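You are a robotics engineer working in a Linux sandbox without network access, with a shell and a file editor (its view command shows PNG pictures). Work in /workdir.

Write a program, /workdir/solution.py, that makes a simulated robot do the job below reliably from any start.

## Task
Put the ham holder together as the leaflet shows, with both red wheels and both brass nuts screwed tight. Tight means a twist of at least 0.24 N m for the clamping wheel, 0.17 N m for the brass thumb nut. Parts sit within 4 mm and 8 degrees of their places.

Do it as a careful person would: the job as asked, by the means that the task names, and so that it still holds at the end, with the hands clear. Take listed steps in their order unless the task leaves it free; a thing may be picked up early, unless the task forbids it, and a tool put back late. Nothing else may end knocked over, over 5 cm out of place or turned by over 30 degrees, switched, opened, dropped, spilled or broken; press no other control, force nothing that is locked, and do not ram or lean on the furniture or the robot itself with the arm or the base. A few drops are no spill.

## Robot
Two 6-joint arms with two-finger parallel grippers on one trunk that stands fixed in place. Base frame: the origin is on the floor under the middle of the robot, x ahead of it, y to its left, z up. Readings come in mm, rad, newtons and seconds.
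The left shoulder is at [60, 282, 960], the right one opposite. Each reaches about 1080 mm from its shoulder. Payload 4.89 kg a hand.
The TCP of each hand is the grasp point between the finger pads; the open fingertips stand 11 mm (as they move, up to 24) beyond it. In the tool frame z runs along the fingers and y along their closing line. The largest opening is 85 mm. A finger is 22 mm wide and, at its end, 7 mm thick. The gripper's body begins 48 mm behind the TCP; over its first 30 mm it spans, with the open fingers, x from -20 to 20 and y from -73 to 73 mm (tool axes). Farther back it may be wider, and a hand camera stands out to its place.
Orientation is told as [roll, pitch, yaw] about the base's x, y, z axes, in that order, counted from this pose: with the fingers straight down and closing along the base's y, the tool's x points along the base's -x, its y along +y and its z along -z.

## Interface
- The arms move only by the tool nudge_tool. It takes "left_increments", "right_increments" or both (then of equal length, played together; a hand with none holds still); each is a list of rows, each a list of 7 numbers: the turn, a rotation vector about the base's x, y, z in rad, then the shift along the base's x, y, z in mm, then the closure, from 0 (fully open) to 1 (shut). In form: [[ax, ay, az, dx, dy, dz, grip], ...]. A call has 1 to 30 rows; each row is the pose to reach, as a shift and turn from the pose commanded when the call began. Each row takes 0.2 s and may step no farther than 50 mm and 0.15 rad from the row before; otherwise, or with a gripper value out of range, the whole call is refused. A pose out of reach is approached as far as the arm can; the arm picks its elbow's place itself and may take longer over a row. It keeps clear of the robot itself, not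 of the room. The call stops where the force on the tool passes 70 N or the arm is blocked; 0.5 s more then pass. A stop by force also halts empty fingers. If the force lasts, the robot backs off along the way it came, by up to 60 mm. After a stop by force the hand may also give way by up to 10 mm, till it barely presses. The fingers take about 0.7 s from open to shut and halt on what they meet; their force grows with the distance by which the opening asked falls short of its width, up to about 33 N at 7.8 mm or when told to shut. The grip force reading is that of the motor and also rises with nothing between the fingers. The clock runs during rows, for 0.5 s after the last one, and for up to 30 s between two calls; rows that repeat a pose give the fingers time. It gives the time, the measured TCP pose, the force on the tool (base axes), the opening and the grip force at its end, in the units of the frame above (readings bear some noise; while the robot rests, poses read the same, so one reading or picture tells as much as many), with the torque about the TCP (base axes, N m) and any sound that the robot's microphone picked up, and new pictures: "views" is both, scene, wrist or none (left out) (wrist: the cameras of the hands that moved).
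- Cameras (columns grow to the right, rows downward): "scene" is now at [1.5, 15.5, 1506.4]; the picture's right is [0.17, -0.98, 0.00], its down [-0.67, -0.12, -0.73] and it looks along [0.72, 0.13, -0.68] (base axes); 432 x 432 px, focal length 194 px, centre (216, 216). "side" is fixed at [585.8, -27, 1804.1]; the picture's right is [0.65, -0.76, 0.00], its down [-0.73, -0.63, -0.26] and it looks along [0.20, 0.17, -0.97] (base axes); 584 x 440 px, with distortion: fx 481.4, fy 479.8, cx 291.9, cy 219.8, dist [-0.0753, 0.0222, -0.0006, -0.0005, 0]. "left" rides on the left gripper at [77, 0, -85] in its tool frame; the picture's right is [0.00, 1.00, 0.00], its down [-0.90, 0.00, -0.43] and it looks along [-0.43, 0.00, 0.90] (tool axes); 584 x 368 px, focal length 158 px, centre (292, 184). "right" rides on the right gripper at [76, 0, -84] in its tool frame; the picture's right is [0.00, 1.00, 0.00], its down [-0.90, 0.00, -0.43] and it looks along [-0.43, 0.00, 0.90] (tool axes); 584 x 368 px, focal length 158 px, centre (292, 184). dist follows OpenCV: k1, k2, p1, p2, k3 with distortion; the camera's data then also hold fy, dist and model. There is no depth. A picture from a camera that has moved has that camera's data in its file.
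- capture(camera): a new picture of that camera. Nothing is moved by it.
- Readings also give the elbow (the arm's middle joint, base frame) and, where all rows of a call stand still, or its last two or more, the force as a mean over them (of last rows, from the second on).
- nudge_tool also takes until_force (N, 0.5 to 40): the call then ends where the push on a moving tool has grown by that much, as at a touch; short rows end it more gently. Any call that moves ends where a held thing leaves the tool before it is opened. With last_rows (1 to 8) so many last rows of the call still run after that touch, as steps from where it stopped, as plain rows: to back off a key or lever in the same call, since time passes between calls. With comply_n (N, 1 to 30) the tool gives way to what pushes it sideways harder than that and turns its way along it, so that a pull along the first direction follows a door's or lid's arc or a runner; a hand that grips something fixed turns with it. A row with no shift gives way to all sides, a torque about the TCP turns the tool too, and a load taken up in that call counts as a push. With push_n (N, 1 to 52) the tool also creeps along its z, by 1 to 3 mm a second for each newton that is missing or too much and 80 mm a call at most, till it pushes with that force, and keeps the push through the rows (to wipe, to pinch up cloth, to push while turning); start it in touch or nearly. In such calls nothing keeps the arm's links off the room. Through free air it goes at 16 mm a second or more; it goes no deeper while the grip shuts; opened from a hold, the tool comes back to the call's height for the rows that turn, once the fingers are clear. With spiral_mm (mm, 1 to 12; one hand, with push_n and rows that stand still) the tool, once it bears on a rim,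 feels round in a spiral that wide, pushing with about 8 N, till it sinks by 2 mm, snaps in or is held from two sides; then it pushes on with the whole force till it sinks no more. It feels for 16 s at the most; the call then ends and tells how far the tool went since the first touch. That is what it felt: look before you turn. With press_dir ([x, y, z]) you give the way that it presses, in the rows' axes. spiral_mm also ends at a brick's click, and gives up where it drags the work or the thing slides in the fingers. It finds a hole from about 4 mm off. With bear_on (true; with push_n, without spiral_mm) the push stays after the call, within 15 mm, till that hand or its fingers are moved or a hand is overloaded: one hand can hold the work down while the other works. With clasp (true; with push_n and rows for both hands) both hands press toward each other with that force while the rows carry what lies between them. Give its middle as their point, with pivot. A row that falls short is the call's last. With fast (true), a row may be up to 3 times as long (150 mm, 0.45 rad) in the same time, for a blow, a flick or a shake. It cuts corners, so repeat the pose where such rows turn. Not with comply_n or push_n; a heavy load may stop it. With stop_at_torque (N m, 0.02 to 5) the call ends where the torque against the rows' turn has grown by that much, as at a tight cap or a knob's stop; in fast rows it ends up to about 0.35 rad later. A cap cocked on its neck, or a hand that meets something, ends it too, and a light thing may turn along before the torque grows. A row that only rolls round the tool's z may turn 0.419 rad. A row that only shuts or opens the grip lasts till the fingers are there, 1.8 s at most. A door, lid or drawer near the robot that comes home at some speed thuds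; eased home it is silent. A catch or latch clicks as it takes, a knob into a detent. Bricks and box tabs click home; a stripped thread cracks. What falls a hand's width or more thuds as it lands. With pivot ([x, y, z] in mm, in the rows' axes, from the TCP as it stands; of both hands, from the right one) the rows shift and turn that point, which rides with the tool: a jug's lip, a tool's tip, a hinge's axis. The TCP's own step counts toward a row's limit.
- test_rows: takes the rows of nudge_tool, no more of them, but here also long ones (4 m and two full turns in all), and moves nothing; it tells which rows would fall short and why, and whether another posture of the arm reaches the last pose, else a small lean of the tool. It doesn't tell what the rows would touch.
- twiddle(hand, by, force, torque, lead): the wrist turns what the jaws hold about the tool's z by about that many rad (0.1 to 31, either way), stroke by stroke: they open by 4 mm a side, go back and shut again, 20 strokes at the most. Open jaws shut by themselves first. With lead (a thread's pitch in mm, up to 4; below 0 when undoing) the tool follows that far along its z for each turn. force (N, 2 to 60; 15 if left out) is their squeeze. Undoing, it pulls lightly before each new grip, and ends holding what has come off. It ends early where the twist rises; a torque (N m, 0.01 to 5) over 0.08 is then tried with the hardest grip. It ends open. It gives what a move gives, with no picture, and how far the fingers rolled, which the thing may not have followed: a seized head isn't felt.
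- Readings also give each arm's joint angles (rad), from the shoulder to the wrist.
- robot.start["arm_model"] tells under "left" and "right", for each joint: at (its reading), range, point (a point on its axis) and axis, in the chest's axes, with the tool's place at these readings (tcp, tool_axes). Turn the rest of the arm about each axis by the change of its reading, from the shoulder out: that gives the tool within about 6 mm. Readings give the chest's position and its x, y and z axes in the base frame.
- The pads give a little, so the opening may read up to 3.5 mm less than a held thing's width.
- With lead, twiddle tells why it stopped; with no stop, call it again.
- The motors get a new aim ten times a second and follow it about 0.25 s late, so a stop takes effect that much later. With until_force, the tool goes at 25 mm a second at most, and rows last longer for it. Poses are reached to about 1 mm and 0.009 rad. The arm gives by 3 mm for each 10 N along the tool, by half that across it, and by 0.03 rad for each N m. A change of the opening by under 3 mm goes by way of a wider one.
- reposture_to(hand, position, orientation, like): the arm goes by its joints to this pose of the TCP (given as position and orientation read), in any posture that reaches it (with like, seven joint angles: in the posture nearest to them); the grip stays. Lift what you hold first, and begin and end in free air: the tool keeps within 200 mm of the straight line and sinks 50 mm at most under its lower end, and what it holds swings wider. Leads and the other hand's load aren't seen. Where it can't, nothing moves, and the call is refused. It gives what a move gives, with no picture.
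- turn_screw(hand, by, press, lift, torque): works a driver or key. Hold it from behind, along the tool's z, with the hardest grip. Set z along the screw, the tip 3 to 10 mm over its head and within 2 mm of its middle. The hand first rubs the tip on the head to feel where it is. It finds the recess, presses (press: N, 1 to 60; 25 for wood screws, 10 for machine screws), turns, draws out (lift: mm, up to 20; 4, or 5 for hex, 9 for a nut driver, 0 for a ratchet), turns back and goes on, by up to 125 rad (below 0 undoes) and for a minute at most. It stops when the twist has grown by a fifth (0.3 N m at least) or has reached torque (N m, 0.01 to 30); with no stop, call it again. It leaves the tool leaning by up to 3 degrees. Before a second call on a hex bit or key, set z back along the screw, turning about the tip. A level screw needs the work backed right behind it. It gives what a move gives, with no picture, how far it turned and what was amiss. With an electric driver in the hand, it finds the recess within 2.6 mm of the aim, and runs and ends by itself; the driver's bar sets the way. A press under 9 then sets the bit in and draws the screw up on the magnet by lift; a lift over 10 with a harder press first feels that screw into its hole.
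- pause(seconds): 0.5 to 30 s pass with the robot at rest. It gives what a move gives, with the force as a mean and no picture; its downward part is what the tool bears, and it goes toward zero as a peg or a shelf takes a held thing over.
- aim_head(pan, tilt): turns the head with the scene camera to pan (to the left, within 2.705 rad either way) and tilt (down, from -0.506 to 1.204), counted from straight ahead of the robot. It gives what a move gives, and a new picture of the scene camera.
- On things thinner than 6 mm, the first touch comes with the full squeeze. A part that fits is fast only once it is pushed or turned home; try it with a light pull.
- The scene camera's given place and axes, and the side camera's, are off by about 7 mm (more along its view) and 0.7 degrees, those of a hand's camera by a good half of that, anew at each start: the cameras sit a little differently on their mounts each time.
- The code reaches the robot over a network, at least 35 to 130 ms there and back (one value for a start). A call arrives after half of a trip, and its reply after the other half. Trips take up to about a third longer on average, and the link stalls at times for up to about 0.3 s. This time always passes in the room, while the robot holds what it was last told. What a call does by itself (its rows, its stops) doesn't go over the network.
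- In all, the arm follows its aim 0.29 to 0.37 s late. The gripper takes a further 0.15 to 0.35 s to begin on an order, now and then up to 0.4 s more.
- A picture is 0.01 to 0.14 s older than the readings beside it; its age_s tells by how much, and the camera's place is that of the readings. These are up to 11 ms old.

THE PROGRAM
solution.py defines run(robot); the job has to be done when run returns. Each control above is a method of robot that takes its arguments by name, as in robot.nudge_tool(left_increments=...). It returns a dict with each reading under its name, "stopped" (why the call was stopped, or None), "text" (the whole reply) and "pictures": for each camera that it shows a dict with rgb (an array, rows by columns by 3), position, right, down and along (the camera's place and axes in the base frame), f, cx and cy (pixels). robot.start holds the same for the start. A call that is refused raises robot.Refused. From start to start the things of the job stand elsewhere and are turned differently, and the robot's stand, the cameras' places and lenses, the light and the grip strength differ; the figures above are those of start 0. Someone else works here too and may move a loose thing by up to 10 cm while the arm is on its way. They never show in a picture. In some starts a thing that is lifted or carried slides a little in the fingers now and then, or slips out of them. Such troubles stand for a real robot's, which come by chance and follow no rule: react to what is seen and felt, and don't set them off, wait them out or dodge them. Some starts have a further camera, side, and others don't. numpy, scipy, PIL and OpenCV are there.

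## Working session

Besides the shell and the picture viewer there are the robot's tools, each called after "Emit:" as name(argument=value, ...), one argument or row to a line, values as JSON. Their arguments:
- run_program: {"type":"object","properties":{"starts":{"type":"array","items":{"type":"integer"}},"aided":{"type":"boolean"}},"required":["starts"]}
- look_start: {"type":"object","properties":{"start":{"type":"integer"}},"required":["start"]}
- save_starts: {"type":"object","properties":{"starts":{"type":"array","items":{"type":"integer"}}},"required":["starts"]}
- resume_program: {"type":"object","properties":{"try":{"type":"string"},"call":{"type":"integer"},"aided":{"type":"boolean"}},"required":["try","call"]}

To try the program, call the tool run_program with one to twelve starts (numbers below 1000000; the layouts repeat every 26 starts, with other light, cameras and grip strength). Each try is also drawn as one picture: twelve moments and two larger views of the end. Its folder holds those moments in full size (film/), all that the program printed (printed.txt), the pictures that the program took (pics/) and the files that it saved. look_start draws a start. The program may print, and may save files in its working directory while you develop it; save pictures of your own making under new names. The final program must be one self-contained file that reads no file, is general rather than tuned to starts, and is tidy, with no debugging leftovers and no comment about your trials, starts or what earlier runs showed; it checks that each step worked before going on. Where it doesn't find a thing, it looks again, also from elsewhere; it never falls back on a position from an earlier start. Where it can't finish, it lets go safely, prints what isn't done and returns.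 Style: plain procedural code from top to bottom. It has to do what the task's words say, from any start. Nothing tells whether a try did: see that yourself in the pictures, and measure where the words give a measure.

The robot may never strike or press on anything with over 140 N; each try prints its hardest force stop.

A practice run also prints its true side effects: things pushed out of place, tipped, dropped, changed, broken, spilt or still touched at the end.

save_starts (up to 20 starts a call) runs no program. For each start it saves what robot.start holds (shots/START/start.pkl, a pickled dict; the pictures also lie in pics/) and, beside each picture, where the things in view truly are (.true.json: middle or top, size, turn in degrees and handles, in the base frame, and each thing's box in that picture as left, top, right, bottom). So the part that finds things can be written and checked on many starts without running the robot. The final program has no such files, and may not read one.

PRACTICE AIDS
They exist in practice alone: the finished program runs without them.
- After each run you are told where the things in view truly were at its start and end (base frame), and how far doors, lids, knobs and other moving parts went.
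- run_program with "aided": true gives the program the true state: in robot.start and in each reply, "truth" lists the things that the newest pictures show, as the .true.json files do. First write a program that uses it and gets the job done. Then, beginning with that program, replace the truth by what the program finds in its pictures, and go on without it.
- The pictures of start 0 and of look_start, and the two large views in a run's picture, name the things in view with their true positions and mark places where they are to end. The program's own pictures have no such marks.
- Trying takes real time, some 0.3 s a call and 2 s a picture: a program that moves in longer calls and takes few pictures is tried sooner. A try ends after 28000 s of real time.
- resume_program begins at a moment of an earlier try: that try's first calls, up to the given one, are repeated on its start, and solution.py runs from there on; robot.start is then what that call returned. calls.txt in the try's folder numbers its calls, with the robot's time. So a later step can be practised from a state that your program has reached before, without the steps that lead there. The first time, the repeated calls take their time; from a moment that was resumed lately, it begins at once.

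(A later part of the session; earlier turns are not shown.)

```bash
cd /workdir && cat src/c_search.py
```

```text
# ---------------------------------------------------------------- searching by colour

CELL = 3.0
MAP_X, MAP_Y = 520 + CELL * np.arange(240), -510 + CELL * np.arange(480)
MAP = np.dstack([*np.meshgrid(MAP_X, MAP_Y, indexing="ij"), np.zeros((len(MAP_X), len(MAP_Y)))])


def ramp(value, start, end):
    return np.clip((value - start) / (end - start), 0, 1)


def paint(view, corners, mask):
    """Mark in mask what a convex solid covers in the picture."""
    pixel, inside = project(view, corners)
    if inside.any():
        cv2.fillConvexPoly(mask, cv2.convexHull(np.clip(pixel, -3000, 3000).astype(np.int32)), 1)


def colours_of(view):
    """How well each pixel matches each colour, judged against the blue of the table."""
    if "colours" not in view:
        rgb = view["rgb"]
        blue = rgb[(rgb[..., 2] > 1.25 * rgb[..., 0]) & (rgb[..., 2] > 40)]
        if len(blue) > 3000:
            state["blue"][view["hand"]] = np.median(blue, 0)
        r, g, b = np.log((rgb + 8) / (state["blue"][view["hand"]] + 8)).transpose(2, 0, 1).astype(np.float32)
        warm, green, light = r - b, g - (r + b) / 2, (r + g + b) / 3
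        neutral, tinted = ramp(warm, 0.12, 0.25) * ramp(warm, 0.75, 0.6), ramp(warm, 0.5, 0.7)
        glare = ramp(rgb[..., :2].min(-1), 215, 245)
        hand = np.zeros(rgb.shape[:2], np.uint8)
        for solid in finger_solids(view["gap"]):
            paint(view, moved(view["pose"], np.minimum(solid, (99, 99, 80))), hand)
        view["colours"] = dict(
            table=ramp(warm, 0.22, 0.12) * ramp(abs(green), 0.12, 0.06),
            black=neutral * ramp(light, 0.25, -0.1), grey=neutral * ramp(light, -0.35, -0.05),
            white=neutral * ramp(light, 0, 0.25), red=ramp(green, -0.1, -0.2),
            wood=tinted * ramp(green, 0, 0.03) * ramp(green, 0.22, 0.15),
            brown=tinted * ramp(green, 0.04, 0.01) * ramp(green, -0.16, -0.1),
            brass=np.maximum(ramp(warm, 0.3, 0.5) * ramp(green, 0.08, 0.15), 0.7 * glare),
            open=1 - hand.astype(np.float32))
    return view["colours"]


def on_level(view, image, z):
    """A picture as it falls on the map at height z, and how much each cell of that counts."""
    camera = camera_of(view)
    if "weight" not in view:
        ray = MAP + (0, 0, state["table"]) - camera[:3, 3]
        steep = np.clip(-100 * ray[..., 2] / (ray ** 2).sum(-1), 0, 1)
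        view["weight"] = (steep ** 2 * (ray @ camera[:3, 2] > 20)).astype(np.float32)
    lens = np.c_[np.eye(3)[:, :2] * view["f"], [*view["centre"], 1]]
    cells = np.array([[0, CELL, MAP_X[0]], [CELL, 0, MAP_Y[0]], [0, 0, z], [0, 0, 1]])
    shown, seen = (cv2.warpPerspective(np.float32(layer), lens @ inv(camera)[:3] @ cells, MAP.shape[1::-1],
                                       flags=cv2.INTER_LINEAR | cv2.WARP_INVERSE_MAP)
                   for layer in (image, colours_of(view)["open"]))
    return shown, seen * view["weight"]


def covered_by(view, known):
    """The pixels of a view that these things cover."""
    mask = np.zeros(view["rgb"].shape[:2], np.uint8)
    for own in known:
        for solid in SHAPES[own["kind"]]["solids"]:
            paint(view, moved(own["T"], solid), mask)
    return cv2.dilate(mask, np.ones((3, 3)))


ALIKE = {"wood": "wood brass", "white": "white grey brass", "grey": "grey white black brass",
         "black": "black grey", "brown": "brown wood", "red": "red", "brass": "brass"}


def unexplained(view, colour, own):
    """Where a view shows a colour that none of the other known things accounts for."""
    alike = [o for o in things.values() if o is not own and colour in ALIKE[SHAPES[o["kind"]]["colour"]]]
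    return colours_of(view)[colour] * (1 - covered_by(view, alike))


def top_view(model, T, x, y):
    """The height of a model's top over points of the map; -inf beside it."""
    top = np.full(x.shape, -np.inf)
    for planes in model["planes"]:
        a, b, c, d = (planes @ inv(T)).T[..., None, None]
        z = -(a * x + b * y + d) / np.where(abs(c) < 1e-6, 1e-6, c)
        upper, lower = np.where(c > -1e-6, z, np.inf).min(0), np.where(c <= -1e-6, z, -np.inf).max(0)
        top = np.maximum(top, np.where(upper > lower, upper, -np.inf))
    return top


def candidates(own, views, rest, count=3):
    """The likeliest poses of a thing that lies as rest does, by its colour and its shape from above."""
    model = SHAPES[own["kind"]]
    radius = length(moved(rest, model["corners"])[:, :2]).max()
    cells = int(radius / CELL) + 5
    x, y = np.mgrid[-cells:cells + 1, -cells:cells + 1] * CELL
    top = np.maximum(top_view(model, rest, x, y), 0).astype(np.float32)
    around = cv2.dilate(top, np.ones((9, 9))) * (cv2.dilate(top, np.ones((3, 3))) == 0)
    weights = (top > 0) / (top > 0).sum() - 0.6 * (around > 0) / (around > 0).sum()
    level = np.round((top + around) / 8) * 8
    images = [unexplained(view, model["colour"], own) for view in views]
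    layers = []
    for z in np.unique(level):
        if abs(weights[level == z]).sum() > 0.03:
            shown, weight = np.stack([on_level(v, image, z) for v, image in zip(views, images)], 1)
            layer = (shown * weight).sum(0) / (weight.sum(0) + 0.003)
            layers.append((rfft2(layer), np.float32(weights * (level == z))))
    period = model["period"] if abs(rest[2, 2]) > 0.9 else np.pi if own["kind"] == "dowel" else 2 * np.pi
    yaws = np.arange(0, period, min(0.4, 12 / radius)) - period / 2
    scores = []
    for yaw in yaws:
        turn = cv2.getRotationMatrix2D((cells, cells), np.degrees(yaw), 1)
        spectrum = sum(layer * rfft2(cv2.warpAffine(kernel, turn, kernel.shape), MAP.shape[:2]).conj()
                       for layer, kernel in layers)
        scores.append(np.roll(irfft2(spectrum), (cells, cells), (0, 1)))
    score, best_yaw = np.max(scores, 0) * state["clear"], yaws[np.argmax(scores, 0)]
    found = []
    for _ in range(count):
        cell = np.unravel_index(score.argmax(), score.shape)
        found.append((score[cell], flat(*MAP[cell][:2], 0, best_yaw[cell]) @ rest))
        score[length(MAP - MAP[cell]) < min(radius, 25)] = 0
    return found


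def colour_share(own, views):
    """The share of a thing's surface, as the views see it, that has its colour."""
    model = SHAPES[own["kind"]]
    skin = model["skin"][::len(model["skin"]) // 300 + 1]
    points, normals = moved(own["T"], skin[:, :3]), skin[:, 3:] @ own["T"][:3, :3].T
    shown = [np.zeros(4)]
    for view in views:
        facing = points[(unit(camera_of(view)[:3, 3] - points) * normals).sum(1) > 0.3]
        pixel = project(view, facing[in_sight(view, facing, own, things.values())])[0]
        if len(pixel):
            shown.append(sample(colours_of(view)[model["colour"]], pixel))
    return np.concatenate(shown).mean()


def freedom_of(own):
    standing_round = SHAPES[own["kind"]]["period"] == ROUND and abs(own["T"][2, 2]) > 0.9
    return LYING[:5] + (1e-4,) if standing_round else LYING


def best_views(own, views, count=3):
    """The views that show most of a thing."""
    corners = moved(own["T"], SHAPES[own["kind"]]["corners"])

    def worth(view):
        return project(view, corners)[1].mean() / length(camera_of(view)[:3, 3] - own["T"][:3, 3])

    return sorted(views, key=worth)[-count:]


def locate(own, views, rests, freedom=None):
    """Find a thing anywhere on the table; returns how well the best pose matches, from 0 to 1, and that pose.

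    With a freedom given, it is sought on or against something, and not on the table itself.
    """
    if own["kind"] in ("wheel", "nut"):
        found = [(score, flat(*T[:2, 3], 0) @ rest) for score, T in candidates(own, views, rests[0]) for rest in rests]
    else:
        found = [c for rest in rests for c in candidates(own, views, rest)]
    least, fits = max(0.15, 0.7 * max(score for score, _ in found)), [(0.0, own["T"])]
    for score, T in (f for f in found if f[0] > least):
        on_side = abs(T[2, 2]) < 0.9
        turns = 12 if on_side and is_small(own) else 2 if on_side or own["kind"] in ("board", "post") else 1
        middle = pose(middle_of(dict(own, T=T)))
        for turn in np.arange(turns) * 2 * np.pi / turns:
            own["T"] = middle @ flat(0, 0, 0, turn) @ inv(middle) @ T
            showing = best_views(own, views)
            quality = fit([own], showing, freedom_of(own), middle)
            if freedom:
                quality = fit([own], showing, freedom, pose(middle_of(own)), (10, 8, 6, 4, 4, 2.5, 1.5, 1.5)) - 0.05
                lying = dict(own, T=toppled(own["kind"], pitch_of(own["kind"], own["T"])))
                quality *= middle_of(own)[2] > middle_of(lying)[2] + 4
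            fits.append((0.7 * quality + 0.3 * score, own["T"]))
    return best_of(fits)


def match(own, views, T, freedom):
    """The same for a thing that can only be at or next to the pose T."""
    showing = best_views(dict(own, T=T), views)
    quality, T = fit_from(T, own, showing, freedom, spans=(3, 2, 1.5))
    return 0.7 * quality + 0.3 * colour_share(own, showing), T


# The ways in which a fallen part may lie, as turns about its y axis. A wheel or nut also rests on hub and rim at once.
PITCHES = {**dict.fromkeys(("board", "holder", "dish", "arm"), (0,)),
           **dict.fromkeys(("cradle", "saddle", "bar"), (0, ACROSS, np.pi)), "dowel": (0, ACROSS),
           "post": (0, ACROSS, -ACROSS), "wheel": (0, 1.08, ACROSS, np.pi), "nut": (0, 0.94, ACROSS, np.pi)}
FOUND = 0.65


def pitch_of(kind, T):
    """Which of these ways a part at T comes nearest to."""
    return min(PITCHES[kind], key=lambda pitch: abs(wrap(pitch - np.arctan2(-T[2, 0], T[2, 2]))))


def toppled(kind, pitch):
    """The pose of a part that is tipped by pitch and rests on the table, with its middle over the origin."""
    T = pose(turn=(0, pitch, 0)) @ flat(0, 0, -SHAPES[kind]["height"] / 2)
    return raised(T, state["table"] - min(T[2, 3], lowest_of(T, SHAPES[kind])))


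def shown_well(own, view):
    """Whether a view shows most of a thing from near by."""
    skin = SHAPES[own["kind"]]["skin"]
    points = moved(own["T"], skin[::len(skin) // 60 + 1, :3])
    near = length(camera_of(view)[:3, 3] - own["T"][:3, 3]) < 380
    return near and in_sight(view, points, own, things.values()).mean() > 0.3 and project(view, points)[1].mean() > 0.9


def search(own, views):
    """Find a thing that has gone astray: on its pins, in its holder, on the table, or on or against the board.

    Whatever sits on or in it has gone with it.
    """
    before, dowel, kind = own["T"], things["dowel"], own["kind"]
    riders = [o for o in things.values() if o is not own and (o["fitted"] and kind == "board"
              or o is dowel and kind == "holder" and length((dowel["T"] - before)[:3, 3]) < 8)]
    fits = [(0.0, before)]
    if "job" in own and length((before - goal_of(own))[:2, 3]) < 30:
        fits += [match(own, views, raised(goal_of(own), height), ON_PINS)
                 for height in np.arange(0, own["job"]["entry"], 4)]
    if own is dowel:
        fits.append(match(own, views, raised(things["holder"]["T"], DOWEL_IN_HOLDER), freedom_of(own)))
    pitches = PITCHES[kind] if own["tried"] else (0,)
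    rests = [flat(0, 0, 0, np.pi) @ toppled(kind, pitch) for pitch in pitches]
    fits.append(locate(own, views, rests))
    if own["tried"] and best_of(fits)[0] < 0.85:
        fits.append(locate(own, views, [raised(rest, BOARD_TOP) for rest in rests], PERCHED))
        leaning = product(rests[:1 if is_small(own) else 2], (6, 14, 27))
        fits.append(locate(own, views, [raised(rest, z) for rest, z in leaning], ASKEW))
    quality, T = best_of(fits)
    if SHAPES[kind]["period"] == ROUND and abs(T[2, 2]) < 0.99:
        T = T @ flat(0, 0, 0, np.arctan2(-T[2, 1], -T[2, 0]))
    trace("  search", kind, np.array([f[0] for f in fits]), before[:3, 3], T[:3, 3], np.degrees([tilt_of(T), heading_of(T)]))
    own.update(astray=quality < FOUND, T=before if quality < FOUND else T, glimpse=T if quality > 0.4 else None)
    for rider in riders:
        rider["T"] = own["T"] @ inv(before) @ rider["T"]


def review(views):
    """Check the loose things that the views show well, and search the views for those that are gone."""
    for own in things.values():
        if not (own["hand"] or own["fitted"] or own["astray"] or own["kind"] == "dowel"):
            showing, before = [view for view in views if shown_well(own, view)], own["T"]
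            if showing:
                quality = fit([own], best_views(own, showing, 2), freedom_of(own), spans=(3, 1.5))
                own.update(astray=quality < 0.4, T=before)
                if quality < 0.6: trace("  review", own["kind"], quality)
    for own in things.values():
        if own["astray"] and not own["hand"]:
            search(own, views)


# ---------------------------------------------------------------- the map of the table

def bare_table(views):
    """The cells of the map where any of the views shows the table itself."""
    bare = np.zeros(MAP.shape[:2], bool)
    for view in views:
        shown, weight = on_level(view, cv2.erode(colours_of(view)["table"], np.ones((2, 2))), state["table"])
        bare |= (shown > 0.7) & (weight > 0.004)
    return bare


def largest_patch(mask):
    """The rectangle round the largest connected patch of a mask."""
    count, labels, stats, _ = cv2.connectedComponentsWithStats(np.uint8(mask))
    patch = np.zeros(mask.shape, np.uint8)
    if count > 1:
        cells = cv2.findNonZero(np.uint8(labels == 1 + stats[1:, cv2.CC_STAT_AREA].argmax()))
        cv2.fillConvexPoly(patch, np.int32(cv2.boxPoints(cv2.minAreaRect(cells)).round()), 1)
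    return patch > 0


def map_the_table(views):
    solid = cv2.morphologyEx(np.uint8(bare_table(views)), cv2.MORPH_OPEN, np.ones((5, 5)))
    state["clear"] = largest_patch(solid)


def map_the_leaflet(views):
    """Take the large patch of the table that something other than a part hides for a steep heap."""
    masks = [cv2.dilate(covered_by(view, things.values()), np.ones((5, 5))) for view in views]
    hidden, weight = np.stack([on_level(view, mask, state["table"]) for view, mask in zip(views, masks)], 1)
    behind_part = np.take_along_axis(hidden, weight.argmax(0)[None], 0)[0] > 0.5
    unknown = state["clear"] & ~bare_table(views) & ~behind_part
    heap = largest_patch(cv2.morphologyEx(np.uint8(unknown), cv2.MORPH_OPEN, np.ones((9, 9))))
    height = np.minimum(4 * distance_transform_edt(heap) * CELL, 300)
    state["clear"] &= ~heap
    state["leaflet"] = (MAP + (state["table"] + height)[..., None] * (0, 0, 1))[::3, ::3][heap[::3, ::3]]


def footprint(own):
    mask = np.zeros(MAP.shape[:2], np.uint8)
    for solid in SHAPES[own["kind"]]["solids"]:
        cells = (moved(own["T"], solid)[:, 1::-1] - MAP[0, 0, 1::-1]) / CELL
        cv2.fillConvexPoly(mask, cv2.convexHull(np.round(cells).astype(np.int32)), 1)
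    return mask > 0


def at_map(image, points):
    cells = np.round((points[..., :2] - MAP[0, 0, :2]) / CELL).astype(int)
    return image[np.clip(cells[..., 0], 0, len(MAP_X) - 1), np.clip(cells[..., 1], 0, len(MAP_Y) - 1)]


def free_space(*without):
    """For each cell of the map, the distance to the table's edge or to the nearest thing."""
    free = state["clear"].copy()
    for own in things.values():
        if not own["hand"] and not any(own is other for other in without):
            free &= ~footprint(own)
    return distance_transform_edt(free) * CELL
```

```bash
cd /workdir && cat src/f_steps.py; cat ed.py xc.py x11.py
```

```text
# ---------------------------------------------------------------- taking and putting down

IN_FINGERS = (3, 0.3, 3, 0.003, 0.1, 0.005)      # freedom of a held part, in the hand's frame
SINKING = (0.1, 0.3, 4, 1e-5, 1e-5, 0.001)       # the same, if it is too small to swing
STEADY = (1, 0.3, 1e-3, 1e-5, 1e-5, 0.002)       # the same, if it has neither sunk nor swung


def confirm(own, view):
    """Fit a loose part to a close view, and make sure that it is about where it was."""
    before = own["T"]
    quality = fit([own], [view], freedom_of(own))
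    trace("  seen", quality, (own["T"] - before)[:3, 3], colour_share(own, [view]))
    if quality < 0.5 or length((own["T"] - before)[:3, 3]) > 8:
        own["T"] = before
        raise Trouble("it is not where it was")
    if own["kind"] == "post":
        seen = own["T"]
        own["T"] = seen @ flat(0, 0, 0, np.pi)
        other = fit([own], [view], spans=(1.5,))
        trace("  flipped", other)
        if other > quality + 0.03:
            raise Trouble("its holes lie the other way round")
        own["T"] = seen
    review([view])


def reach_round(hand, own, chosen):
    """Bring the open fingers round a part, where a last look shows it to be; returns the hand's goal."""
    own["tried"].append((chosen, own["T"]))
    travel(hand, own["T"] @ chosen["take"] @ chosen["back"], chosen["opening"])
    confirm(own, look(hand))
    goal = own["T"] @ chosen["take"]
    if room(hand, goal, chosen["opening"], obstacles(own)) < 0:
        raise Trouble("something is in the way of the fingers")
    home_in(hand, goal @ chosen["back"], 1.2)
    if move(hand, goal, step=8, until_force=5):
        raise Trouble("the fingers met something")
    home_in(hand, goal, 0.7)
    return goal


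def draw_nearer(hand, own, chosen):
    """Hook a finger behind a part that lies too far off and askew to be gripped, and draw it round."""
    goal, cloud = reach_round(hand, own, chosen), obstacles(own)
    pull = unit(goal[:3, 1] * (1, 1, 0)) * np.sign(goal[:3, 1] @ (SHOULDER[hand] - goal[:3, 3]))
    far = next((d for d in (70, 50) if room(hand, pose(d * pull) @ goal, FULL_GAP, cloud) > 5), 30)
    move(hand, pose(far * pull) @ goal, step=4, until_force=8)
    eased = pose(-6 * pull) @ hand_pose(hand)
    move(hand, eased, eased @ chosen["back"], step=8, until_force=8)
    own["astray"] = True


def take(hand, own, chosen):
    """Grasp a part, and find how it sits in the fingers."""
    goal = reach_round(hand, own, chosen)
    gap = set_opening(hand, 0)
    here = hand_pose(hand)
    trace("  gap", gap, reading(hand, "grip_force"), reading(hand, "ft_force"))
    if not -3.5 < gap - chosen["width"] < 3:
        raise Trouble("the fingers did not get it")
    slide = (inv(here) @ goal)[0, 3] * (not chosen["twist"])
    before, view = slid(own["T"], here @ flat(slide, 0, 0) @ inv(chosen["hold"])), look(hand)
    quality, own["T"] = best_of(fit_from(before @ flat(x, 0, 0), own, [view], freedom_of(own), spans=(3, 2, 1.5))
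                                for x in (range(-12, 13, 3) if chosen["twist"] else (0,)))
    trace("  in fingers", quality, (own["T"] - before)[:3, 3], np.degrees(yaw_of(own["T"] @ inv(before))))
    if quality < 0.45:
        raise Trouble("it does not sit in the fingers as it should")
    own.update(hand=hand, in_hand=inv(here) @ own["T"], gap=gap, grasp=chosen, quality=quality, taken_at=own["T"])


def slip_of(own, T):
    """How a held part at T has shifted and turned from where its grasp would have it, in the hand's frame."""
    return inv(hand_pose(own["hand"])) @ T @ own["grasp"]["hold"]


def check_hold(own, view):
    """Find how a part sits in the fingers now; returns whether it could be made out."""
    before, here, model = own["T"], hand_pose(own["hand"]), SHAPES[own["kind"]]
    small = is_small(own)
    freedom = SINKING if small else IN_FINGERS
    steady_quality, steady = fit_from(before, own, [view], STEADY, flat(*here[:3, 3], yaw_of(here)), spans=(2.5, 1.5))
    quality, T = fit_from(before, own, [view], freedom, here, spans=(4, 2.5, 1.5, 1.5))
    if max(quality, steady_quality) < 0.8 * own["quality"]:
        slips = product((0,), range(0, -16, -3), (0,)) if small else product((-5, 0, 5), (0, -7, -14), (-0.2, 0, 0.2))
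        quality, T = best_of([(quality + 0.05, T)] + [
            fit_from(here @ pose((x, 0, z), (0, swing, 0)) @ own["in_hand"], own, [view], freedom, here,
                     spans=(6, 4, 2.5, 1.5)) for x, z, swing in slips])
    apart = length(moved(T, model["corners"]) - moved(steady, model["corners"])).max()
    trace("  hold", steady_quality, (inv(here) @ steady @ inv(before) @ here)[:2, 3], "free", quality, apart, (inv(here) @ T @ inv(before) @ here)[:3, 3], np.degrees(turn_of(inv(here) @ T @ inv(before) @ here))[1], reading(own["hand"], "finger_gap"), slip_of(own, T)[2, 3])
    clearly_better = quality > max(steady_quality + 0.1, min(0.85 * own["quality"], steady_quality + 0.22))
    own["T"] = T if clearly_better and apart > 2.2 and slip_of(own, T)[2, 3] < 2.5 else steady
    own["in_hand"] = inv(here) @ own["T"]
    return max(quality, steady_quality) > 0.35


def holding_at(own, T):
    """The pose of the hand that has the part it holds at T."""
    return T @ inv(own["in_hand"])


def let_go(own):
    """Open the fingers and draw them back; returns a view from there."""
    hand, own["hand"] = own["hand"], None
    set_opening(hand, own["grasp"]["opening"])
    move(hand, drawn_in(hand, hand_pose(hand) @ own["grasp"]["back"]), step=15)
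    return look(hand)


def put_down(own, T):
    """Set a held part on the table; returns a view of it."""
    hand = own["hand"]
    travel(hand, holding_at(own, raised(T, 20)))
    view = look(hand)
    check_hold(own, view)
    review([view])
    if distance_to(T, SHAPES[own["kind"]], obstacles()) < 3:
        raise Trouble("its spot on the table is taken")
    if not move(hand, holding_at(own, raised(T, 12)), holding_at(own, raised(T, 5)), step=4, until_force=4):
        move(hand, holding_at(own, raised(T, -4)), step=1.5, until_force=3)
    trace("  down", (own["T"] - T)[:3, 3])
    own["T"] = slid(T, own["T"])
    return let_go(own)


# ---------------------------------------------------------------- seating a part on its pins

def refit_assembly(view, about):
    """Bring the assembly into line with a view, above all near the pose about."""
    T0 = things["board"]["T"]  # dev
    for play, spans in ((0.5, (3, 2, 1.5)), (5, (9, 6, 4, 2.5, 1.5))):
        quality = fit(assembly(), [view], (play, play, 1e-3, 1e-5, 1e-5, 0.006 * play), pose(about[:3, 3]), spans, 60)
        trace("  assembly", quality, (things["board"]["T"] @ inv(T0) @ about - about)[:3, 3], np.degrees(yaw_of(things["board"]["T"] @ inv(T0))))
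        if quality > 0.52:
            return
    if quality < 0.42:
        things["board"]["astray"] = True
        raise Trouble("the board is not where it was")


def height_of(own, job):
    """How high the higher of a part's holes stands over its place."""
    return moved(own["T"], HOLES.get(own["kind"], [(0, 0, 0)]))[:, 2].max() - place_of(job)[2, 3]


def on_pins(own, job):
    return length((own["T"] - place_of(job))[:2, 3]) < 12 and -4 < height_of(own, job) < job["entry"] + 1


def aside(line, k, radius):
    """The k-th in a row of poses that are strewn evenly round the pose line."""
    return line @ flat(radius * np.cos(2.4 * k), radius * np.sin(2.4 * k), 0, (0.005 + 0.001 * k) * np.sin(1.5 * k))


def lower(own, job, height, force, give=(0, 0, 0)):
    """Lower a part gently to a height over its place, or till it meets something; returns whether it did.

    give is a shift and a turn on the level to be made on the way.
    """
    here = hand_pose("left")
    start = flat(*(here[:3, 3] + (give[0], give[1], 0)), give[2]) @ pose(-here[:3, 3]) @ here
    stopped = move("left", start, raised(start, height - height_of(own, job)), step=1.2, until_force=force)
    trace("  lower", bool(stopped), height_of(own, job), (inv(goal_of(own)) @ own["T"])[:2, 3], np.degrees(turn_of(inv(goal_of(own)) @ own["T"])), reading("left", "ft_force"))
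    return bool(stopped)


def sight_pins(own, job):
    """From above its pins, find how a part sits in the fingers and where the pins are."""
    travel("left", holding_at(own, raised(goal_of(own), job["entry"] + 18)))
    own["weighs"], view = felt("left"), look("left")
    if not check_hold(own, view):
        raise Trouble("it cannot be made out in the fingers")
    refit_assembly(view, raised(place_of(job), job["entry"]))
    H, slip = holding_at(own, goal_of(own)), slip_of(own, own["T"])
    if tilt_of(slip) > 0.2 or slip[2, 3] < -8 or room("left", H, own["gap"], obstacles()) < -1.5 \
            or min(spare_reach("left", raised(H, h)) for h in (0, job["entry"] + 3)) < -3:
        raise Trouble("it has shifted too far in the fingers")


def enter(own, job):
    """Bring a held part over its pins and set it down here and there till they go into its holes."""
    for k in range(18):
        if k % 6 == 0:
            sight_pins(own, job)
            if move("left", holding_at(own, raised(goal_of(own), job["entry"] + 2.5)), step=2, until_force=3):
                trace("  early", height_of(own, job))
                own["in_hand"] = raised(own["in_hand"], min(0, job["entry"] - height_of(own, job)))
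                move("left", raised(hand_pose("left"), 4), step=3)
        line = aside(goal_of(own), k, 0.6 * np.sqrt(k % 6) + 0.03 * k)
        home_in("left", holding_at(own, raised(line, job["entry"] + 2.5)))
        met = lower(own, job, job["entry"] - 4.5, 3)
        if own["kind"] in HOLES:
            check_hold(own, look("left"))
        if height_of(own, job) < job["entry"] - (3.2 if met else 2):
            return
        move("left", raised(hand_pose("left"), job["entry"] + 4 - own["T"][2, 3] + place_of(job)[2, 3]), step=3)
    raise Trouble("it does not go over its pin")


def work_loose(own, job, line, stalls):
    """Free a caught edge: by turns, circle the part under a light press, or ease it up and level it a little aside."""
    line = raised(line, height_of(own, job))
    if stalls % 2 and tilt_of(own["T"]) < 0.025:
        circle = [pose(step) @ line for step in ring(0.9, -1.2, n=10)]
        move("left", *(holding_at(own, T) for T in (*circle, line)), step=3)
    else:
        move("left", raised(hand_pose("left"), 2.5), holding_at(own, raised(aside(line, stalls, 0.7), 3)), step=2)


def slide_down(own, job):
    """Lower a part along its pins till it bears, giving way to their push."""
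    line, stalls, deepest = slid(goal_of(own), own["T"]), 0, height_of(own, job)
    while stalls < 16:
        height, push = height_of(own, job), felt("left") - own["weighs"]
        give = np.clip(push[[0, 1, 5]] * (0.12, 0.12, 0.02), (-1, -1, -0.01), (1, 1, 0.01))
        force = 3.5 + 0.03 * (job["entry"] - height) + 0.15 * stalls
        met = lower(own, job, max(height - 30, job["rests"] - 4), force, give)
        if (met or height < 34) if own["kind"] in HOLES else stalls % 3 == 2:
            check_hold(own, look("left"))
        height = height_of(own, job)
        if height - job["rests"] < min(1.2 + 0.5 * stalls, 3.5):
            return
        if height < deepest - 3:
            stalls, deepest = 0, height
        line = flat(*(line + own["T"])[:2, 3] / 2, line[2, 3], yaw_of(goal_of(own)))
        if met or tilt_of(own["T"]) > 0.025:
            stalls += 1
            work_loose(own, job, line, stalls)
    raise Trouble("it sticks on its pin")


# ---------------------------------------------------------------- screwing

ROLL_LIMIT, ROLL_STEP = 2.85, 0.41


def wrist_roll():
    return reading("left", "joint angles")[-1]


def roll(by, sink=0.0, rate=ROLL_STEP, **options):
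    """Set the fingers, then turn the left hand about its axis; by is counted anticlockwise from above."""
    n, axis, grip = int(abs(by) / rate) + 1, hand_pose("left")[:3, 2], state["grip"]["left"]
    rows = [[*(axis * by * k / n).tolist(), 0.0, 0.0, float(-sink * k / n), grip] for k in range(n + 1)]
    return command("nudge_tool", left_increments=rows, **options)["stopped"]


def twist_home(job):
    """Turn on in small steps from where a stroke met resistance; returns the twist once it is ample, else None.

    The pads slip over the knurl's ridges and pass on their full torque only as they meet a flat, so a
    weak grip is asked for less with each ridge. The thread is so stiff that the least turn back undoes it.
    """
    slipped = 0
    while wrist_roll() > -ROLL_LIMIT - 0.15:
        roll(-0.03)
        wanted = job["torque"] * (1.1 + 0.6 * 0.965 ** slipped)
        twists = [reading("left", "torque")[2]]
        while len(twists) < 3 and np.mean(twists) > 0.9 * wanted:
            twists.append(felt("left")[5])
        trace("  twist", np.array(twists), wanted, wrist_roll(), reading("left", "finger_gap"))
        if np.mean(twists) > wanted:
            return np.mean(twists)
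        slipped += twists[0] > 0.5 * job["torque"]
    return None


def screw_down(own, job):
    """Turn a wheel or nut down its thread, stroke by stroke, till it is tight; returns a view from above it."""
    chosen, lead = own["grasp"], job["pitch"] / (2 * np.pi)
    own.update(hand=None, to_turn=own["to_turn"] or job["rests"] / lead)
    for _ in range(14):
        state["grip"]["left"] = 1 - chosen["opening"] / FULL_GAP
        roll(ROLL_LIMIT - wrist_roll())
        here = hand_pose("left")
        error = moved(place_of(job), [0, 0, max(0, own["to_turn"] * lead) + chosen["hold"][2, 3]]) - here[:3, 3]
        lean = turn_of(flat(0, 0, 0, yaw_of(here)) @ inv(here))
        command("nudge_tool", left_increments=[[*lean.tolist(), *error.tolist(), state["grip"]["left"]]])
        state["grip"]["left"], before = 1.0, wrist_roll()
        last = own["to_turn"] < 2.5
        by = 2.8 if last else min(ROLL_LIMIT + before, own["to_turn"] - 1)
        stopped = roll(-by, min(by, max(0, own["to_turn"])) * lead, 0.1 if last else ROLL_STEP, stop_at_torque=0.14)
        trace("  stroke", own["to_turn"] - before + wrist_roll(), bool(stopped), error, reading("left", "ft_force"), reading("left", "torque"), reading("left", "finger_gap"))
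        if abs(reading("left", "finger_gap") - chosen["width"]) > 3.5:
            raise Trouble("it has gone from its thread")
        own["to_turn"] -= before - wrist_roll()
        own["twist"] = twist_home(job) if stopped else None
        if own["twist"]:
            break
    else:
        raise Trouble("it does not come tight")
    set_opening("left", chosen["opening"])
    move("left", drawn_in("left", hand_pose("left") @ chosen["back"]), step=15)
    roll(-wrist_roll())
    return look("left")


# ---------------------------------------------------------------- sliding the board

def carry_along(before):
    """Move what is fitted to the board as the board has moved from the pose before."""
    board = things["board"]
    for own in assembly():
        if own is not board:
            own["T"] = board["T"] @ inv(before) @ own["T"]


def slide_board():
    """Draw the board by the stud on its boss to where the left hand reaches all of it."""
    board, hold = things["board"], grasp(BOSS_X, 0, 33.5, ACROSS, 8, slack=8, back=35)
    holding = False
    for _ in range(10):
        leg = plan_slide()
        if leg is None:
            break
        if not holding:
            travel("left", board["T"] @ hold["hold"] @ hold["back"], hold["opening"])
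            refit_assembly(look("left"), board["T"] @ flat(BOSS_X, 0, STUD_TOP))
            if move("left", board["T"] @ hold["hold"], step=8, until_force=5):
                raise Trouble("the fingers met something")
            home_in("left", board["T"] @ hold["hold"], 1.2)
            holding = 4 < set_opening("left", 0) < 11
            if not holding:
                raise Trouble("the fingers did not get the board's stud")
        leg = leg * min(1, 90 / length(leg))
        before, slide = board["T"], slide_of(board)
        for _ in range(8):
            slide = trailed(slide, leg / 8)
        T = flat(*slide[:2], before[2, 3], slide[2]) @ flat(-BOSS_X, 0, 0)
        stopped = move("left", T @ hold["hold"], step=12)
        board["T"] = pose((hand_pose("left") - T @ hold["hold"])[:3, 3] * (1, 1, 0)) @ T
        carry_along(before)
        before, view = board["T"], look("left")
        quality = fit([board], [view], (2, 2, 1e-3, 1e-5, 1e-5, 0.1), before @ flat(BOSS_X, 0, 0), (10, 8, 6, 4, 2.5, 1.5))
        carry_along(before)
        trace("  slid", leg, stopped, quality, slide_of(board)[:2] - slide[:2], np.degrees(slide_of(board)[2] - slide[2]), reading("left", "ft_force"), reading("left", "finger_gap"), spare_over_board(slide_of(board)))
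        if stopped or quality < 0.5:
            board["astray"] = True
            raise Trouble("the board did not follow")
        review([view])
    if holding:
        set_opening("left", hold["opening"])
        move("left", hand_pose("left") @ hold["back"], step=15)
        refit_assembly(look("left"), board["T"] @ flat(BOSS_X, 0, STUD_TOP))
def sub(p,a,b,new):
    s=open(p).read();i=s.index(a);j=s.index(b,i) if b else len(s)
    open(p,'w').write(s[:i]+new+s[j:])
def rep(p,a,b):
    s=open(p).read();assert s.count(a)==1,(a,s.count(a));open(p,'w').write(s.replace(a,b))
A,B,C,D,E,F,G=['/workdir/src/'+n+'.py' for n in 'a_models b_vision c_search d_motion e_grasps f_steps g_run'.split()]
plain_run=run
def run(robot):
    try:
        plain_run(Spy(robot));print("TWIST",[round(float(t['twist']),2) for t in things.values() if t.get('twist')])
    except Exception as e:
        import traceback;traceback.print_exc(file=TRACE);print('FAILED',repr(e))
    finally: dump();TRACE.flush()
```

```bash
cd /workdir && for f in runs/03[0-5]_*/trace.txt; do grep -A6 "slipped out" $f | grep -E "slipped out|search" | cut -c1-200 | sed "s|^|$(dirname $f | cut -c6-) |"; done | head -70; cat sm.py; cat t14.py; cat t18.py
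```

```text
030_start3 [84 t=157 r=207] TROUBLE cradle: it has slipped out of the fingers
030_start3 [92 t=169 r=216]   search cradle 0.52 [848.33 355.83 738.87] [847.99 438.86 738.87]
030_start3 [118 t=208 r=245]   search cradle 0.4 [848.33 355.83 738.87] [845.29 437.69 738.87]
030_start3 [125 t=220 r=253]   search cradle 0.51 [848.33 355.83 738.87] [849.42 439.1  738.87]
030_start4 [41 t=89 r=145] TROUBLE dish: it has slipped out of the fingers
030_start4 [49 t=101 r=155]   search dish 0.9 [928.31 473.71 739.79] [939.09 565.66 739.79]
032_start7 [278 t=486 r=740] TROUBLE arm: it has slipped out of the fingers
032_start7 [287 t=502 r=751]   search arm 0.92 [ 764.06 -138.16  739.62] [ 765.69 -155.68  739.62]
032_start7 [554 t=940 r=1347] TROUBLE arm: it has slipped out of the fingers
032_start7 [562 t=953 r=1356]   search arm 0.93 [883.24 371.43 739.62] [918.61 268.81 739.62]
034_start12 [167 t=308 r=340] TROUBLE post: it has slipped out of the fingers
034_start12 [175 t=321 r=349]   search post [0.   0.94] [876.18 103.8  739.33] [885.79 120.29 739.34] 0.0
035_start15 [339 t=604 r=963] TROUBLE saddle: it has slipped out of the fingers
035_start15 [348 t=619 r=982]   search saddle [0.   0.65 0.43 0.45] [708.84 -25.   739.88] [701.44 -56.84 739.88] 0.0
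035_start17 [380 t=682 r=1169] TROUBLE bar: it has slipped out of the fingers
035_start17 [386 t=691 r=1180]   search bar [0.   0.93] [704.52 121.07 739.34] [679.41 103.4  739.34] 0.0
035_start18 [442 t=758 r=1236] TROUBLE nut 1: it has slipped out of the fingers
035_start18 [450 t=769 r=1249]   search nut [0.   0.91] [767.01 171.54 739.74] [769.01 168.35 739.74] 0.0
035_start19 [264 t=466 r=767] TROUBLE arm: it has slipped out of the fingers
035_start19 [272 t=478 r=780]   search arm [0.   0.95] [ 718.28 -187.3   739.05] [ 725.59 -184.39  739.05] 0.0
035_start21 [46 t=86 r=119] TROUBLE dish: it has slipped out of the fingers
035_start21 [54 t=97 r=130]   search dish [0.   0.92] [933.59 557.75 739.75] [930.   562.7  739.75] 0.0
035_start21 [380 t=690 r=1096] TROUBLE nut 1: it has slipped out of the fingers
035_start21 [388 t=700 r=1108]   search nut [0.   0.84 0.81 0.65] [786.96 231.75 739.75] [796.41 174.1  755.75] 180.0
035_start24 [346 t=626 r=1007] TROUBLE saddle: it has slipped out of the fingers
035_start24 [355 t=642 r=1026]   search saddle [0.   0.57 0.51 0.4 ] [709.7  -30.13 738.9 ] [696.54   3.   738.9 ] 0.0
035_start24 [380 t=676 r=1067]   search saddle [0.   0.61 0.41 0.54] [709.7  -30.13 738.9 ] [696.98   1.72 738.9 ] 0.0
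035_start24 [388 t=692 r=1085]   search saddle [0.   0.62 0.52 0.55] [709.7  -30.13 738.9 ] [696.58   3.04 738.9 ] 0.0
"""summary of a run: sm.py 034 [-v]"""
import sys,glob,re
for f in sorted(glob.glob(f'runs/{sys.argv[1]}_*/trace.txt'),key=lambda f:int(f.split('start')[1].split('/')[0])):
    cur=None;out=[];tr=[];last=''
    for l in open(f):
        m=re.match(r'\[\d+ t=\d+ r=\d+\] (\S+( \d)?)$',l.strip())
        if m: cur=m.group(1);out.append('|'+cur.replace(' ','')[:3]+cur[-1]*cur[-1].isdigit())
        m=re.search(r'  lower (\w+) (\S+)',l)
        if m and m.group(1)=='True': out.append(str(round(float(m.group(2)))))
        if ' shift ' in l: out.append('sh')
        if 'TROUBLE' in l: out.append('TR');tr.append(l.strip()[:110])
        if 'SOUND' in l or '70 N' in l or 'blocked' in l: tr.append(l.strip()[:130])
        if l.startswith('['): last=l.split(']')[0]
    print(f.split('/')[1],last+']',' '.join(out).replace(' |','|'))
    for t in tr[:8]: print('      ',t)
    print('      ',open(f.replace('trace','printed')).read().strip().split('\n')[-1][:150])
import os
os.environ['OMP_NUM_THREADS']='1';os.environ['OPENBLAS_NUM_THREADS']='1'
exec(open('show.py').read().split("if __name__")[0])
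run,name=sys.argv[1:3]
D=load_views(run)
st,th,n=pickle.load(open(glob.glob('runs/%03d_start%s/cp_0.pkl'%(int(run.split('s')[0]),run.split('s')[1]))[0],'rb'));state.update(st)
ims=[]
for grp in sys.argv[3:]:
    ns=[int(a) for a in grp.split(',')]
    V=[view_of(d) for d in D if d['n'] in ns]
    own=things[name];own['tried']=[1];own['hand']=None;t0=time.time()
    search(own,V);print(grp,round(time.time()-t0,1),own['astray'])
    if own['glimpse'] is not None: own['T']=own['glimpse']
    for v in V[:2]:
        c=(project(v,middle_of(own)[None])[0][0]*4).astype(int);im=cv2.copyMakeBorder(overlay(v,4),300,300,300,300,0);c=np.clip(c,0,[584*4,368*4])
        ims.append(im[c[1]+100:c[1]+500,c[0]+100:c[0]+500])
while len(ims)%4: ims.append(ims[0]*0)
cv2.imwrite('v/a.png',np.vstack([np.hstack(ims[i:i+4]) for i in range(0,len(ims),4)]))
import os
os.environ['OMP_NUM_THREADS']='1';os.environ['OPENBLAS_NUM_THREADS']='1'
exec(open('dev.py').read())
st,th,n=pickle.load(open('runs/035_start21/cp_0.pkl','rb'));state.update(st);things.update(th)
job=dict(on='board',place=flat(BOSS_X,0,60),entry=10)
for name in ('nut 1','wheel 1','dowel','saddle','bar','cradle','post'):
    own=things[name];T0=own['T'];k=own['kind']
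    for p in PITCHES[k][1:]:
        out=[];t0=time.time()
        for yaw in np.arange(6)*1.05:
            xy=T0[:2,3] if k not in('dowel','post') else (700,200) if k=='dowel' else (860,-30)
            own['T']=flat(*xy,0,yaw)@toppled(k,p)
            try:
                h,c,T=plan_shift(own,job);out.append(f"{h[0]} {np.degrees(tilt_of(own['T']@c['hold'])):.0f}>{np.degrees(tilt_of(T@c['hold'])):.0f} d{length((T-own['T'])[:2,3]):.0f}")
            except Trouble as e: out.append('NONE')
        print(name,round(p,2),out,round(time.time()-t0,1))
    own['T']=T0
```

```bash
cd /workdir && cat dev.py show.py; for s in 1 5 15; do echo == $s; grep -E "TEST|FOUND|RESULT|TROUBLE|setup" runs/036_start$s/trace.txt | cut -c1-190 | awk '{k=$0; sub(/^\[[^]]*\]/,"",k); if (k!=p) print; p=k}'; done
```

```text
"""offline helpers"""
import glob,pickle,time,json,sys
import numpy as np
np.set_printoptions(suppress=True,precision=2,linewidth=170)
exec(''.join(open(f).read() for f in sorted(glob.glob('/workdir/src/[a-y]_*.py'))))
KIND={'ham holder board':'board','fat dish':'dish','ham cradle':'cradle','wooden post':'post','dowel':'dowel','cross arm':'arm','hoof saddle':'saddle','clamp bar':'bar','clamping wheel':'wheel','brass thumb nut':'nut','dowel holder':'holder'}
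def true_things(tr):
    out={}
    for t in tr:
        if t['name'] not in KIND: continue
        k=KIND[t['name']];n=k
        if k in('wheel','nut'): n=k+('2' if k+'1' in out else '1')
        T=flat(*t['centre'][:2],t['foot_top_z'][0],np.radians(t['yaw']))
        if k=='arm':T=T@flat(10.5,0,0)
        out[n]=thing(k,T)
    return out
def init_from_start(st):
    state['mount']={};state['correction']={h:np.eye(4) for h in HANDS};state['table']=740.
    for h in HANDS:
        T=pose(st[h+'_position']);T[:3,:3]=Rotation.from_euler('xyz',st[h+'_orientation']).as_matrix()
        state['mount'][h]=inv(T)@camera_pose(st['pictures'][h])
def overlay(view,k=3,ts=None,fingers=False):
    im=cv2.resize(view['rgb'].clip(0,255).astype(np.uint8),None,fx=k,fy=k,interpolation=cv2.INTER_CUBIC)
    al=[t for t in things.values() if t['T'] is not None]
    for t in (ts or al):
        e,o=visible_edges(view,t,al)
        if len(e):
            for p,oo in zip(project(view,moved(t['T'],e[:,:3]))[0],o):
                cv2.circle(im,tuple(np.round((p+.5)*k-.5).astype(int)),1,(0,255,0) if oo else (0,255,255),-1)
    if fingers:
        for s in finger_solids(fingers):
            e=hull_edges(s,1.5);p,ok=project(view,moved(view['pose'],e[:,:3]))
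            for q in p[ok]: cv2.circle(im,tuple(np.round((q+.5)*k-.5).astype(int)),1,(255,0,255),-1)
    return np.ascontiguousarray(im[...,::-1])

def start_truth(s):
    seen={}
    for f in glob.glob(f'/workdir/shots/{s}/pics/*.true.json'):
        for t in json.load(open(f))['things']: seen[(t['name'],tuple(t['centre']))]=t
    return list(seen.values())
def trace(*w): print(*w)
"""show.py run idx... : overlay of the state *after* fit (things at next capture not known) """
exec(open('dev.py').read())
def load_views(run):
    D,m=pickle.load(open(glob.glob('/workdir/runs/%03d_%s/views.pkl'%(int(run.split('s')[0]),'start'+run.split('s')[1] if 's' in run else '*'))[0],'rb'));state['mount']=m
    return D
def view_of(d,setup=True):
    if setup:
        things.clear();things.update(pickle.loads(d['things']));state['correction'],state['table']=pickle.loads(d['cal'])
    p=dict(d['pic'],rgb=cv2.imdecode(np.frombuffer(d['png'],np.uint8),-1))
    return make_view(d['cam'],p,d['gap'])
if __name__=='__main__':
    D=load_views(sys.argv[1]);ns=[int(a) for a in sys.argv[2:] if a.isdigit()];print([d['n'] for d in D])
    full='full' in sys.argv;ims=[]
    for d in D:
        if d['n'] in ns:
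            v=view_of(d);k=2 if full else 3
            im=overlay(v,k) if 'raw' not in sys.argv else cv2.resize(v['rgb'].astype(np.uint8)[...,::-1],None,fx=k,fy=k,interpolation=cv2.INTER_CUBIC)
            im=np.ascontiguousarray(im if full else im[100*k:310*k,192*k:392*k]);cv2.putText(im,str(d['n']),(5,25),0,.9,(255,255,255),2);ims.append(im)
    c=(2 if len(ims)>2 else 1) if full else 3
    while len(ims)%c and len(ims)>c: ims.append(ims[0]*0)
    im=np.vstack([np.hstack(ims[i:i+c]) for i in range(0,len(ims),c)])
    if im.shape[1]>1900: im=cv2.resize(im,None,fx=.75,fy=.75,interpolation=cv2.INTER_AREA)
    cv2.imwrite('v/a.png',im)
== 1
[35 t=63 r=108] TEST saddle
[55 t=108 r=177] FOUND 0 [715. -40. 753.] (array([715., -40., 753.]), [740.0, 766.0])
[57 t=112 r=183] RESULT saddle True 0 0 t 32.0 [715. -40. 753.] (array([715., -40., 753.]), [740.0, 766.0])
[57 t=112 r=183] TEST nut 1
[81 t=160 r=254] FOUND 3.14 [714. -13. 748.] (array([714., -13., 748.]), [740.0, 756.0])
[81 t=160 r=255] TROUBLE neither hand can get at it
[147 t=328 r=507] RESULT nut 1 False 5 None t 196.5 [714. -12. 748.] (array([714., -13., 748.]), [740.0, 756.0])
[148 t=332 r=510] TEST wheel 1
[171 t=377 r=585] FOUND 3.14 [711. 287. 750.] (array([710., 286., 750.]), [740.0, 760.0])
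[171 t=377 r=586] TROUBLE neither hand can get at it
[248 t=544 r=844] RESULT wheel 1 True 2 None t 191.2 [664. 265. 750.] (array([664., 265., 750.]), [740.0, 760.0])
[248 t=544 r=844] TEST bar
[268 t=591 r=916] FOUND 0 [805. 129. 766.] (array([805., 129., 766.]), [740.0, 793.0])
[268 t=591 r=917] TROUBLE neither hand can get at it
[334 t=778 r=1205] RESULT bar False 5 None t 218.6 [805. 129. 766.] (array([805., 129., 766.]), [740.0, 793.0])
[335 t=786 r=1208] TEST dowel
[356 t=831 r=1277] FOUND 1.57 [719. 191. 746.] (array([719., 191., 746.]), [738.0, 754.0])
[356 t=831 r=1278] TROUBLE neither hand can get at it
[422 t=1024 r=1579] RESULT dowel False 5 None t 221.5 [719. 191. 746.] (array([719., 191., 746.]), [738.0, 754.0])
[423 t=1032 r=1582] TEST cradle
[444 t=1071 r=1636] FOUND 0 [682. 502. 763.] (array([683., 501., 763.]), [740.0, 786.0])
[445 t=1071 r=1638] RESULT cradle True 0 0 t 23.3 [682. 502. 763.] (array([683., 501., 763.]), [740.0, 786.0])
[445 t=1071 r=1638] TEST nut 2
[465 t=1116 r=1714] FOUND 1.57 [694. 339. 752.] (array([694., 338., 752.]), [737.0, 768.0])
[465 t=1116 r=1716] TROUBLE neither hand can get at it
[531 t=1333 r=2047] RESULT nut 2 False 5 None t 247.6 [694. 338. 752.] (array([694., 338., 752.]), [737.0, 768.0])
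[532 t=1347 r=2050] TEST saddle
[566 t=1407 r=2146] FOUND 3.14 [ 761. -101.  753.] (array([ 762., -102.,  753.]), [740.0, 766.0])
[566 t=1407 r=2146] TROUBLE neither hand can get at it
[632 t=1554 r=2339] RESULT saddle False 5 None t 174.7 [ 762. -102.  753.] (array([ 762., -102.,  753.]), [740.0, 766.0])
[633 t=1558 r=2342] TEST wheel 2
[654 t=1603 r=2402] FOUND 0 [689. 439. 750.] (array([689., 438., 750.]), [740.0, 760.0])
[655 t=1603 r=2405] RESULT wheel 2 True 0 0 t 25.5 [689. 439. 750.] (array([689., 438., 750.]), [740.0, 760.0])
== 5
[35 t=60 r=101] TEST saddle
[55 t=102 r=166] FOUND 0 [759. -54. 753.] (array([759., -54., 753.]), [740.0, 766.0])
[57 t=107 r=172] RESULT saddle True 0 0 t 31.1 [759. -54. 753.] (array([759., -54., 753.]), [740.0, 766.0])
[57 t=107 r=172] TEST nut 1
[77 t=143 r=228] FOUND 3.14 [771. 109. 748.] (array([771., 110., 748.]), [740.0, 756.0])
[129 t=246 r=403] RESULT nut 1 True 0 3.14 t 125.8 [790. 101. 748.] (array([790., 101., 748.]), [740.0, 756.0])
[129 t=246 r=403] TEST wheel 1
[150 t=285 r=459] FOUND 0 [658. 408. 750.] (array([658., 408., 750.]), [740.0, 760.0])
[151 t=285 r=463] RESULT wheel 1 True 0 0 t 23.4 [658. 408. 750.] (array([658., 408., 750.]), [740.0, 760.0])
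[151 t=285 r=463] TEST bar
[172 t=325 r=518] FOUND 0 [673. 165. 751.] (array([673., 165., 750.]), [740.0, 761.0])
[173 t=325 r=520] RESULT bar True 0 0 t 21.6 [673. 165. 751.] (array([673., 165., 750.]), [740.0, 761.0])
[173 t=325 r=520] TEST dowel
[226 t=420 r=659] TROUBLE the dowel is nowhere to be seen
[462 t=845 r=1247] RESULT dowel False 5 None t 505.9 [1074.  212.  775.] (array([581., 330.,   6.]), [-2.0, 14.0])
[463 t=848 r=1249] TEST cradle
[487 t=891 r=1309] FOUND 0 [691. 510. 763.] (array([692., 510., 763.]), [740.0, 786.0])
[488 t=891 r=1311] RESULT cradle True 0 0 t 23.4 [691. 510. 763.] (array([692., 510., 763.]), [740.0, 786.0])
[488 t=891 r=1311] TEST nut 2
[508 t=930 r=1368] FOUND 3.14 [721. 286. 748.] (array([721., 287., 748.]), [740.0, 756.0])
[558 t=1032 r=1537] RESULT nut 2 True 0 3.14 t 127.2 [754. 283. 748.] (array([754., 283., 748.]), [740.0, 756.0])
[558 t=1032 r=1537] TEST saddle
[578 t=1072 r=1591] FOUND 1.57 [766. -29. 754.] (array([766., -29., 754.]), [740.0, 768.0])
[608 t=1132 r=1676] RESULT saddle True 0 1.57 t 85.2 [753. -15. 753.] (array([753., -14., 753.]), [740.0, 766.0])
[608 t=1132 r=1676] TEST wheel 2
[627 t=1173 r=1741] FOUND 0 [783. 392. 757.] (array([783., 394., 759.]), [739.0, 780.0])
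[628 t=1173 r=1749] RESULT wheel 2 True 0 0 t 26.7 [783. 392. 757.] (array([783., 394., 759.]), [739.0, 780.0])
== 15
[35 t=60 r=106] TEST saddle
[89 t=174 r=289] TROUBLE the saddle is nowhere to be seen
[315 t=686 r=1109] RESULT saddle False 5 None t 609.2 [698.  24. 758.] (array([698.,  25., 757.]), [740.0, 774.0])
[316 t=694 r=1111] TEST nut 1
[336 t=734 r=1180] FOUND 0 [765. 246. 748.] (array([765., 247., 748.]), [740.0, 756.0])
[337 t=734 r=1189] RESULT nut 1 True 0 0 t 25.8 [765. 246. 748.] (array([765., 247., 748.]), [740.0, 756.0])
[337 t=734 r=1189] TEST wheel 1
[357 t=778 r=1243] FOUND 0 [623. 401. 750.] (array([623., 402., 750.]), [740.0, 760.0])
[358 t=778 r=1246] RESULT wheel 1 True 0 0 t 22.6 [623. 401. 750.] (array([623., 402., 750.]), [740.0, 760.0])
[358 t=778 r=1246] TEST bar
[413 t=894 r=1431] TROUBLE the bar is nowhere to be seen
[639 t=1393 r=2178] RESULT bar False 5 None t 597.0 [725. 135. 768.] (array([724., 131., 754.]), [727.0, 781.0])
[640 t=1402 r=2181] TEST dowel
[661 t=1443 r=2243] FOUND 1.57 [706. 309. 746.] (array([706., 309., 746.]), [738.0, 755.0])
[661 t=1443 r=2244] TROUBLE neither hand can get at it
[732 t=1630 r=2529] TROUBLE the bar is nowhere to be seen
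[823 t=1846 r=2848] RESULT dowel False 5 None t 430.6 [1038.  228.  782.] (array([706., 309., 746.]), [738.0, 755.0])
[824 t=1854 r=2850] TEST cradle
[888 t=1998 r=3062] TROUBLE the bar is nowhere to be seen
[1174 t=2669 r=4017] RESULT cradle False 5 None t 795.1 [732. 559. 763.] (array([732., 559., 763.]), [740.0, 786.0])
[1175 t=2678 r=4019] TEST nut 2
[1226 t=2789 r=4179] TROUBLE the bar is nowhere to be seen
[1470 t=3365 r=5015] RESULT nut 2 True 5 None t 672.1 [740. 465. 748.] (array([740., 465., 748.]), [740.0, 756.0])
[1470 t=3365 r=5015] TEST saddle
[1520 t=3476 r=5166] FOUND 0 [667.  -0. 753.] (array([668.,   0., 753.]), [740.0, 766.0])
[1521 t=3476 r=5170] RESULT saddle True 0 0 t 29.3 [667.  -0. 753.] (array([668.,   0., 753.]), [740.0, 766.0])
[1521 t=3476 r=5170] TEST wheel 2
[1542 t=3518 r=5222] FOUND 0 [798. 500. 750.] (array([798., 500., 750.]), [740.0, 760.0])
[1543 t=3518 r=5225] RESULT wheel 2 True 0 0 t 23.5 [798. 500. 750.] (array([798., 500., 750.]), [740.0, 760.0])
```

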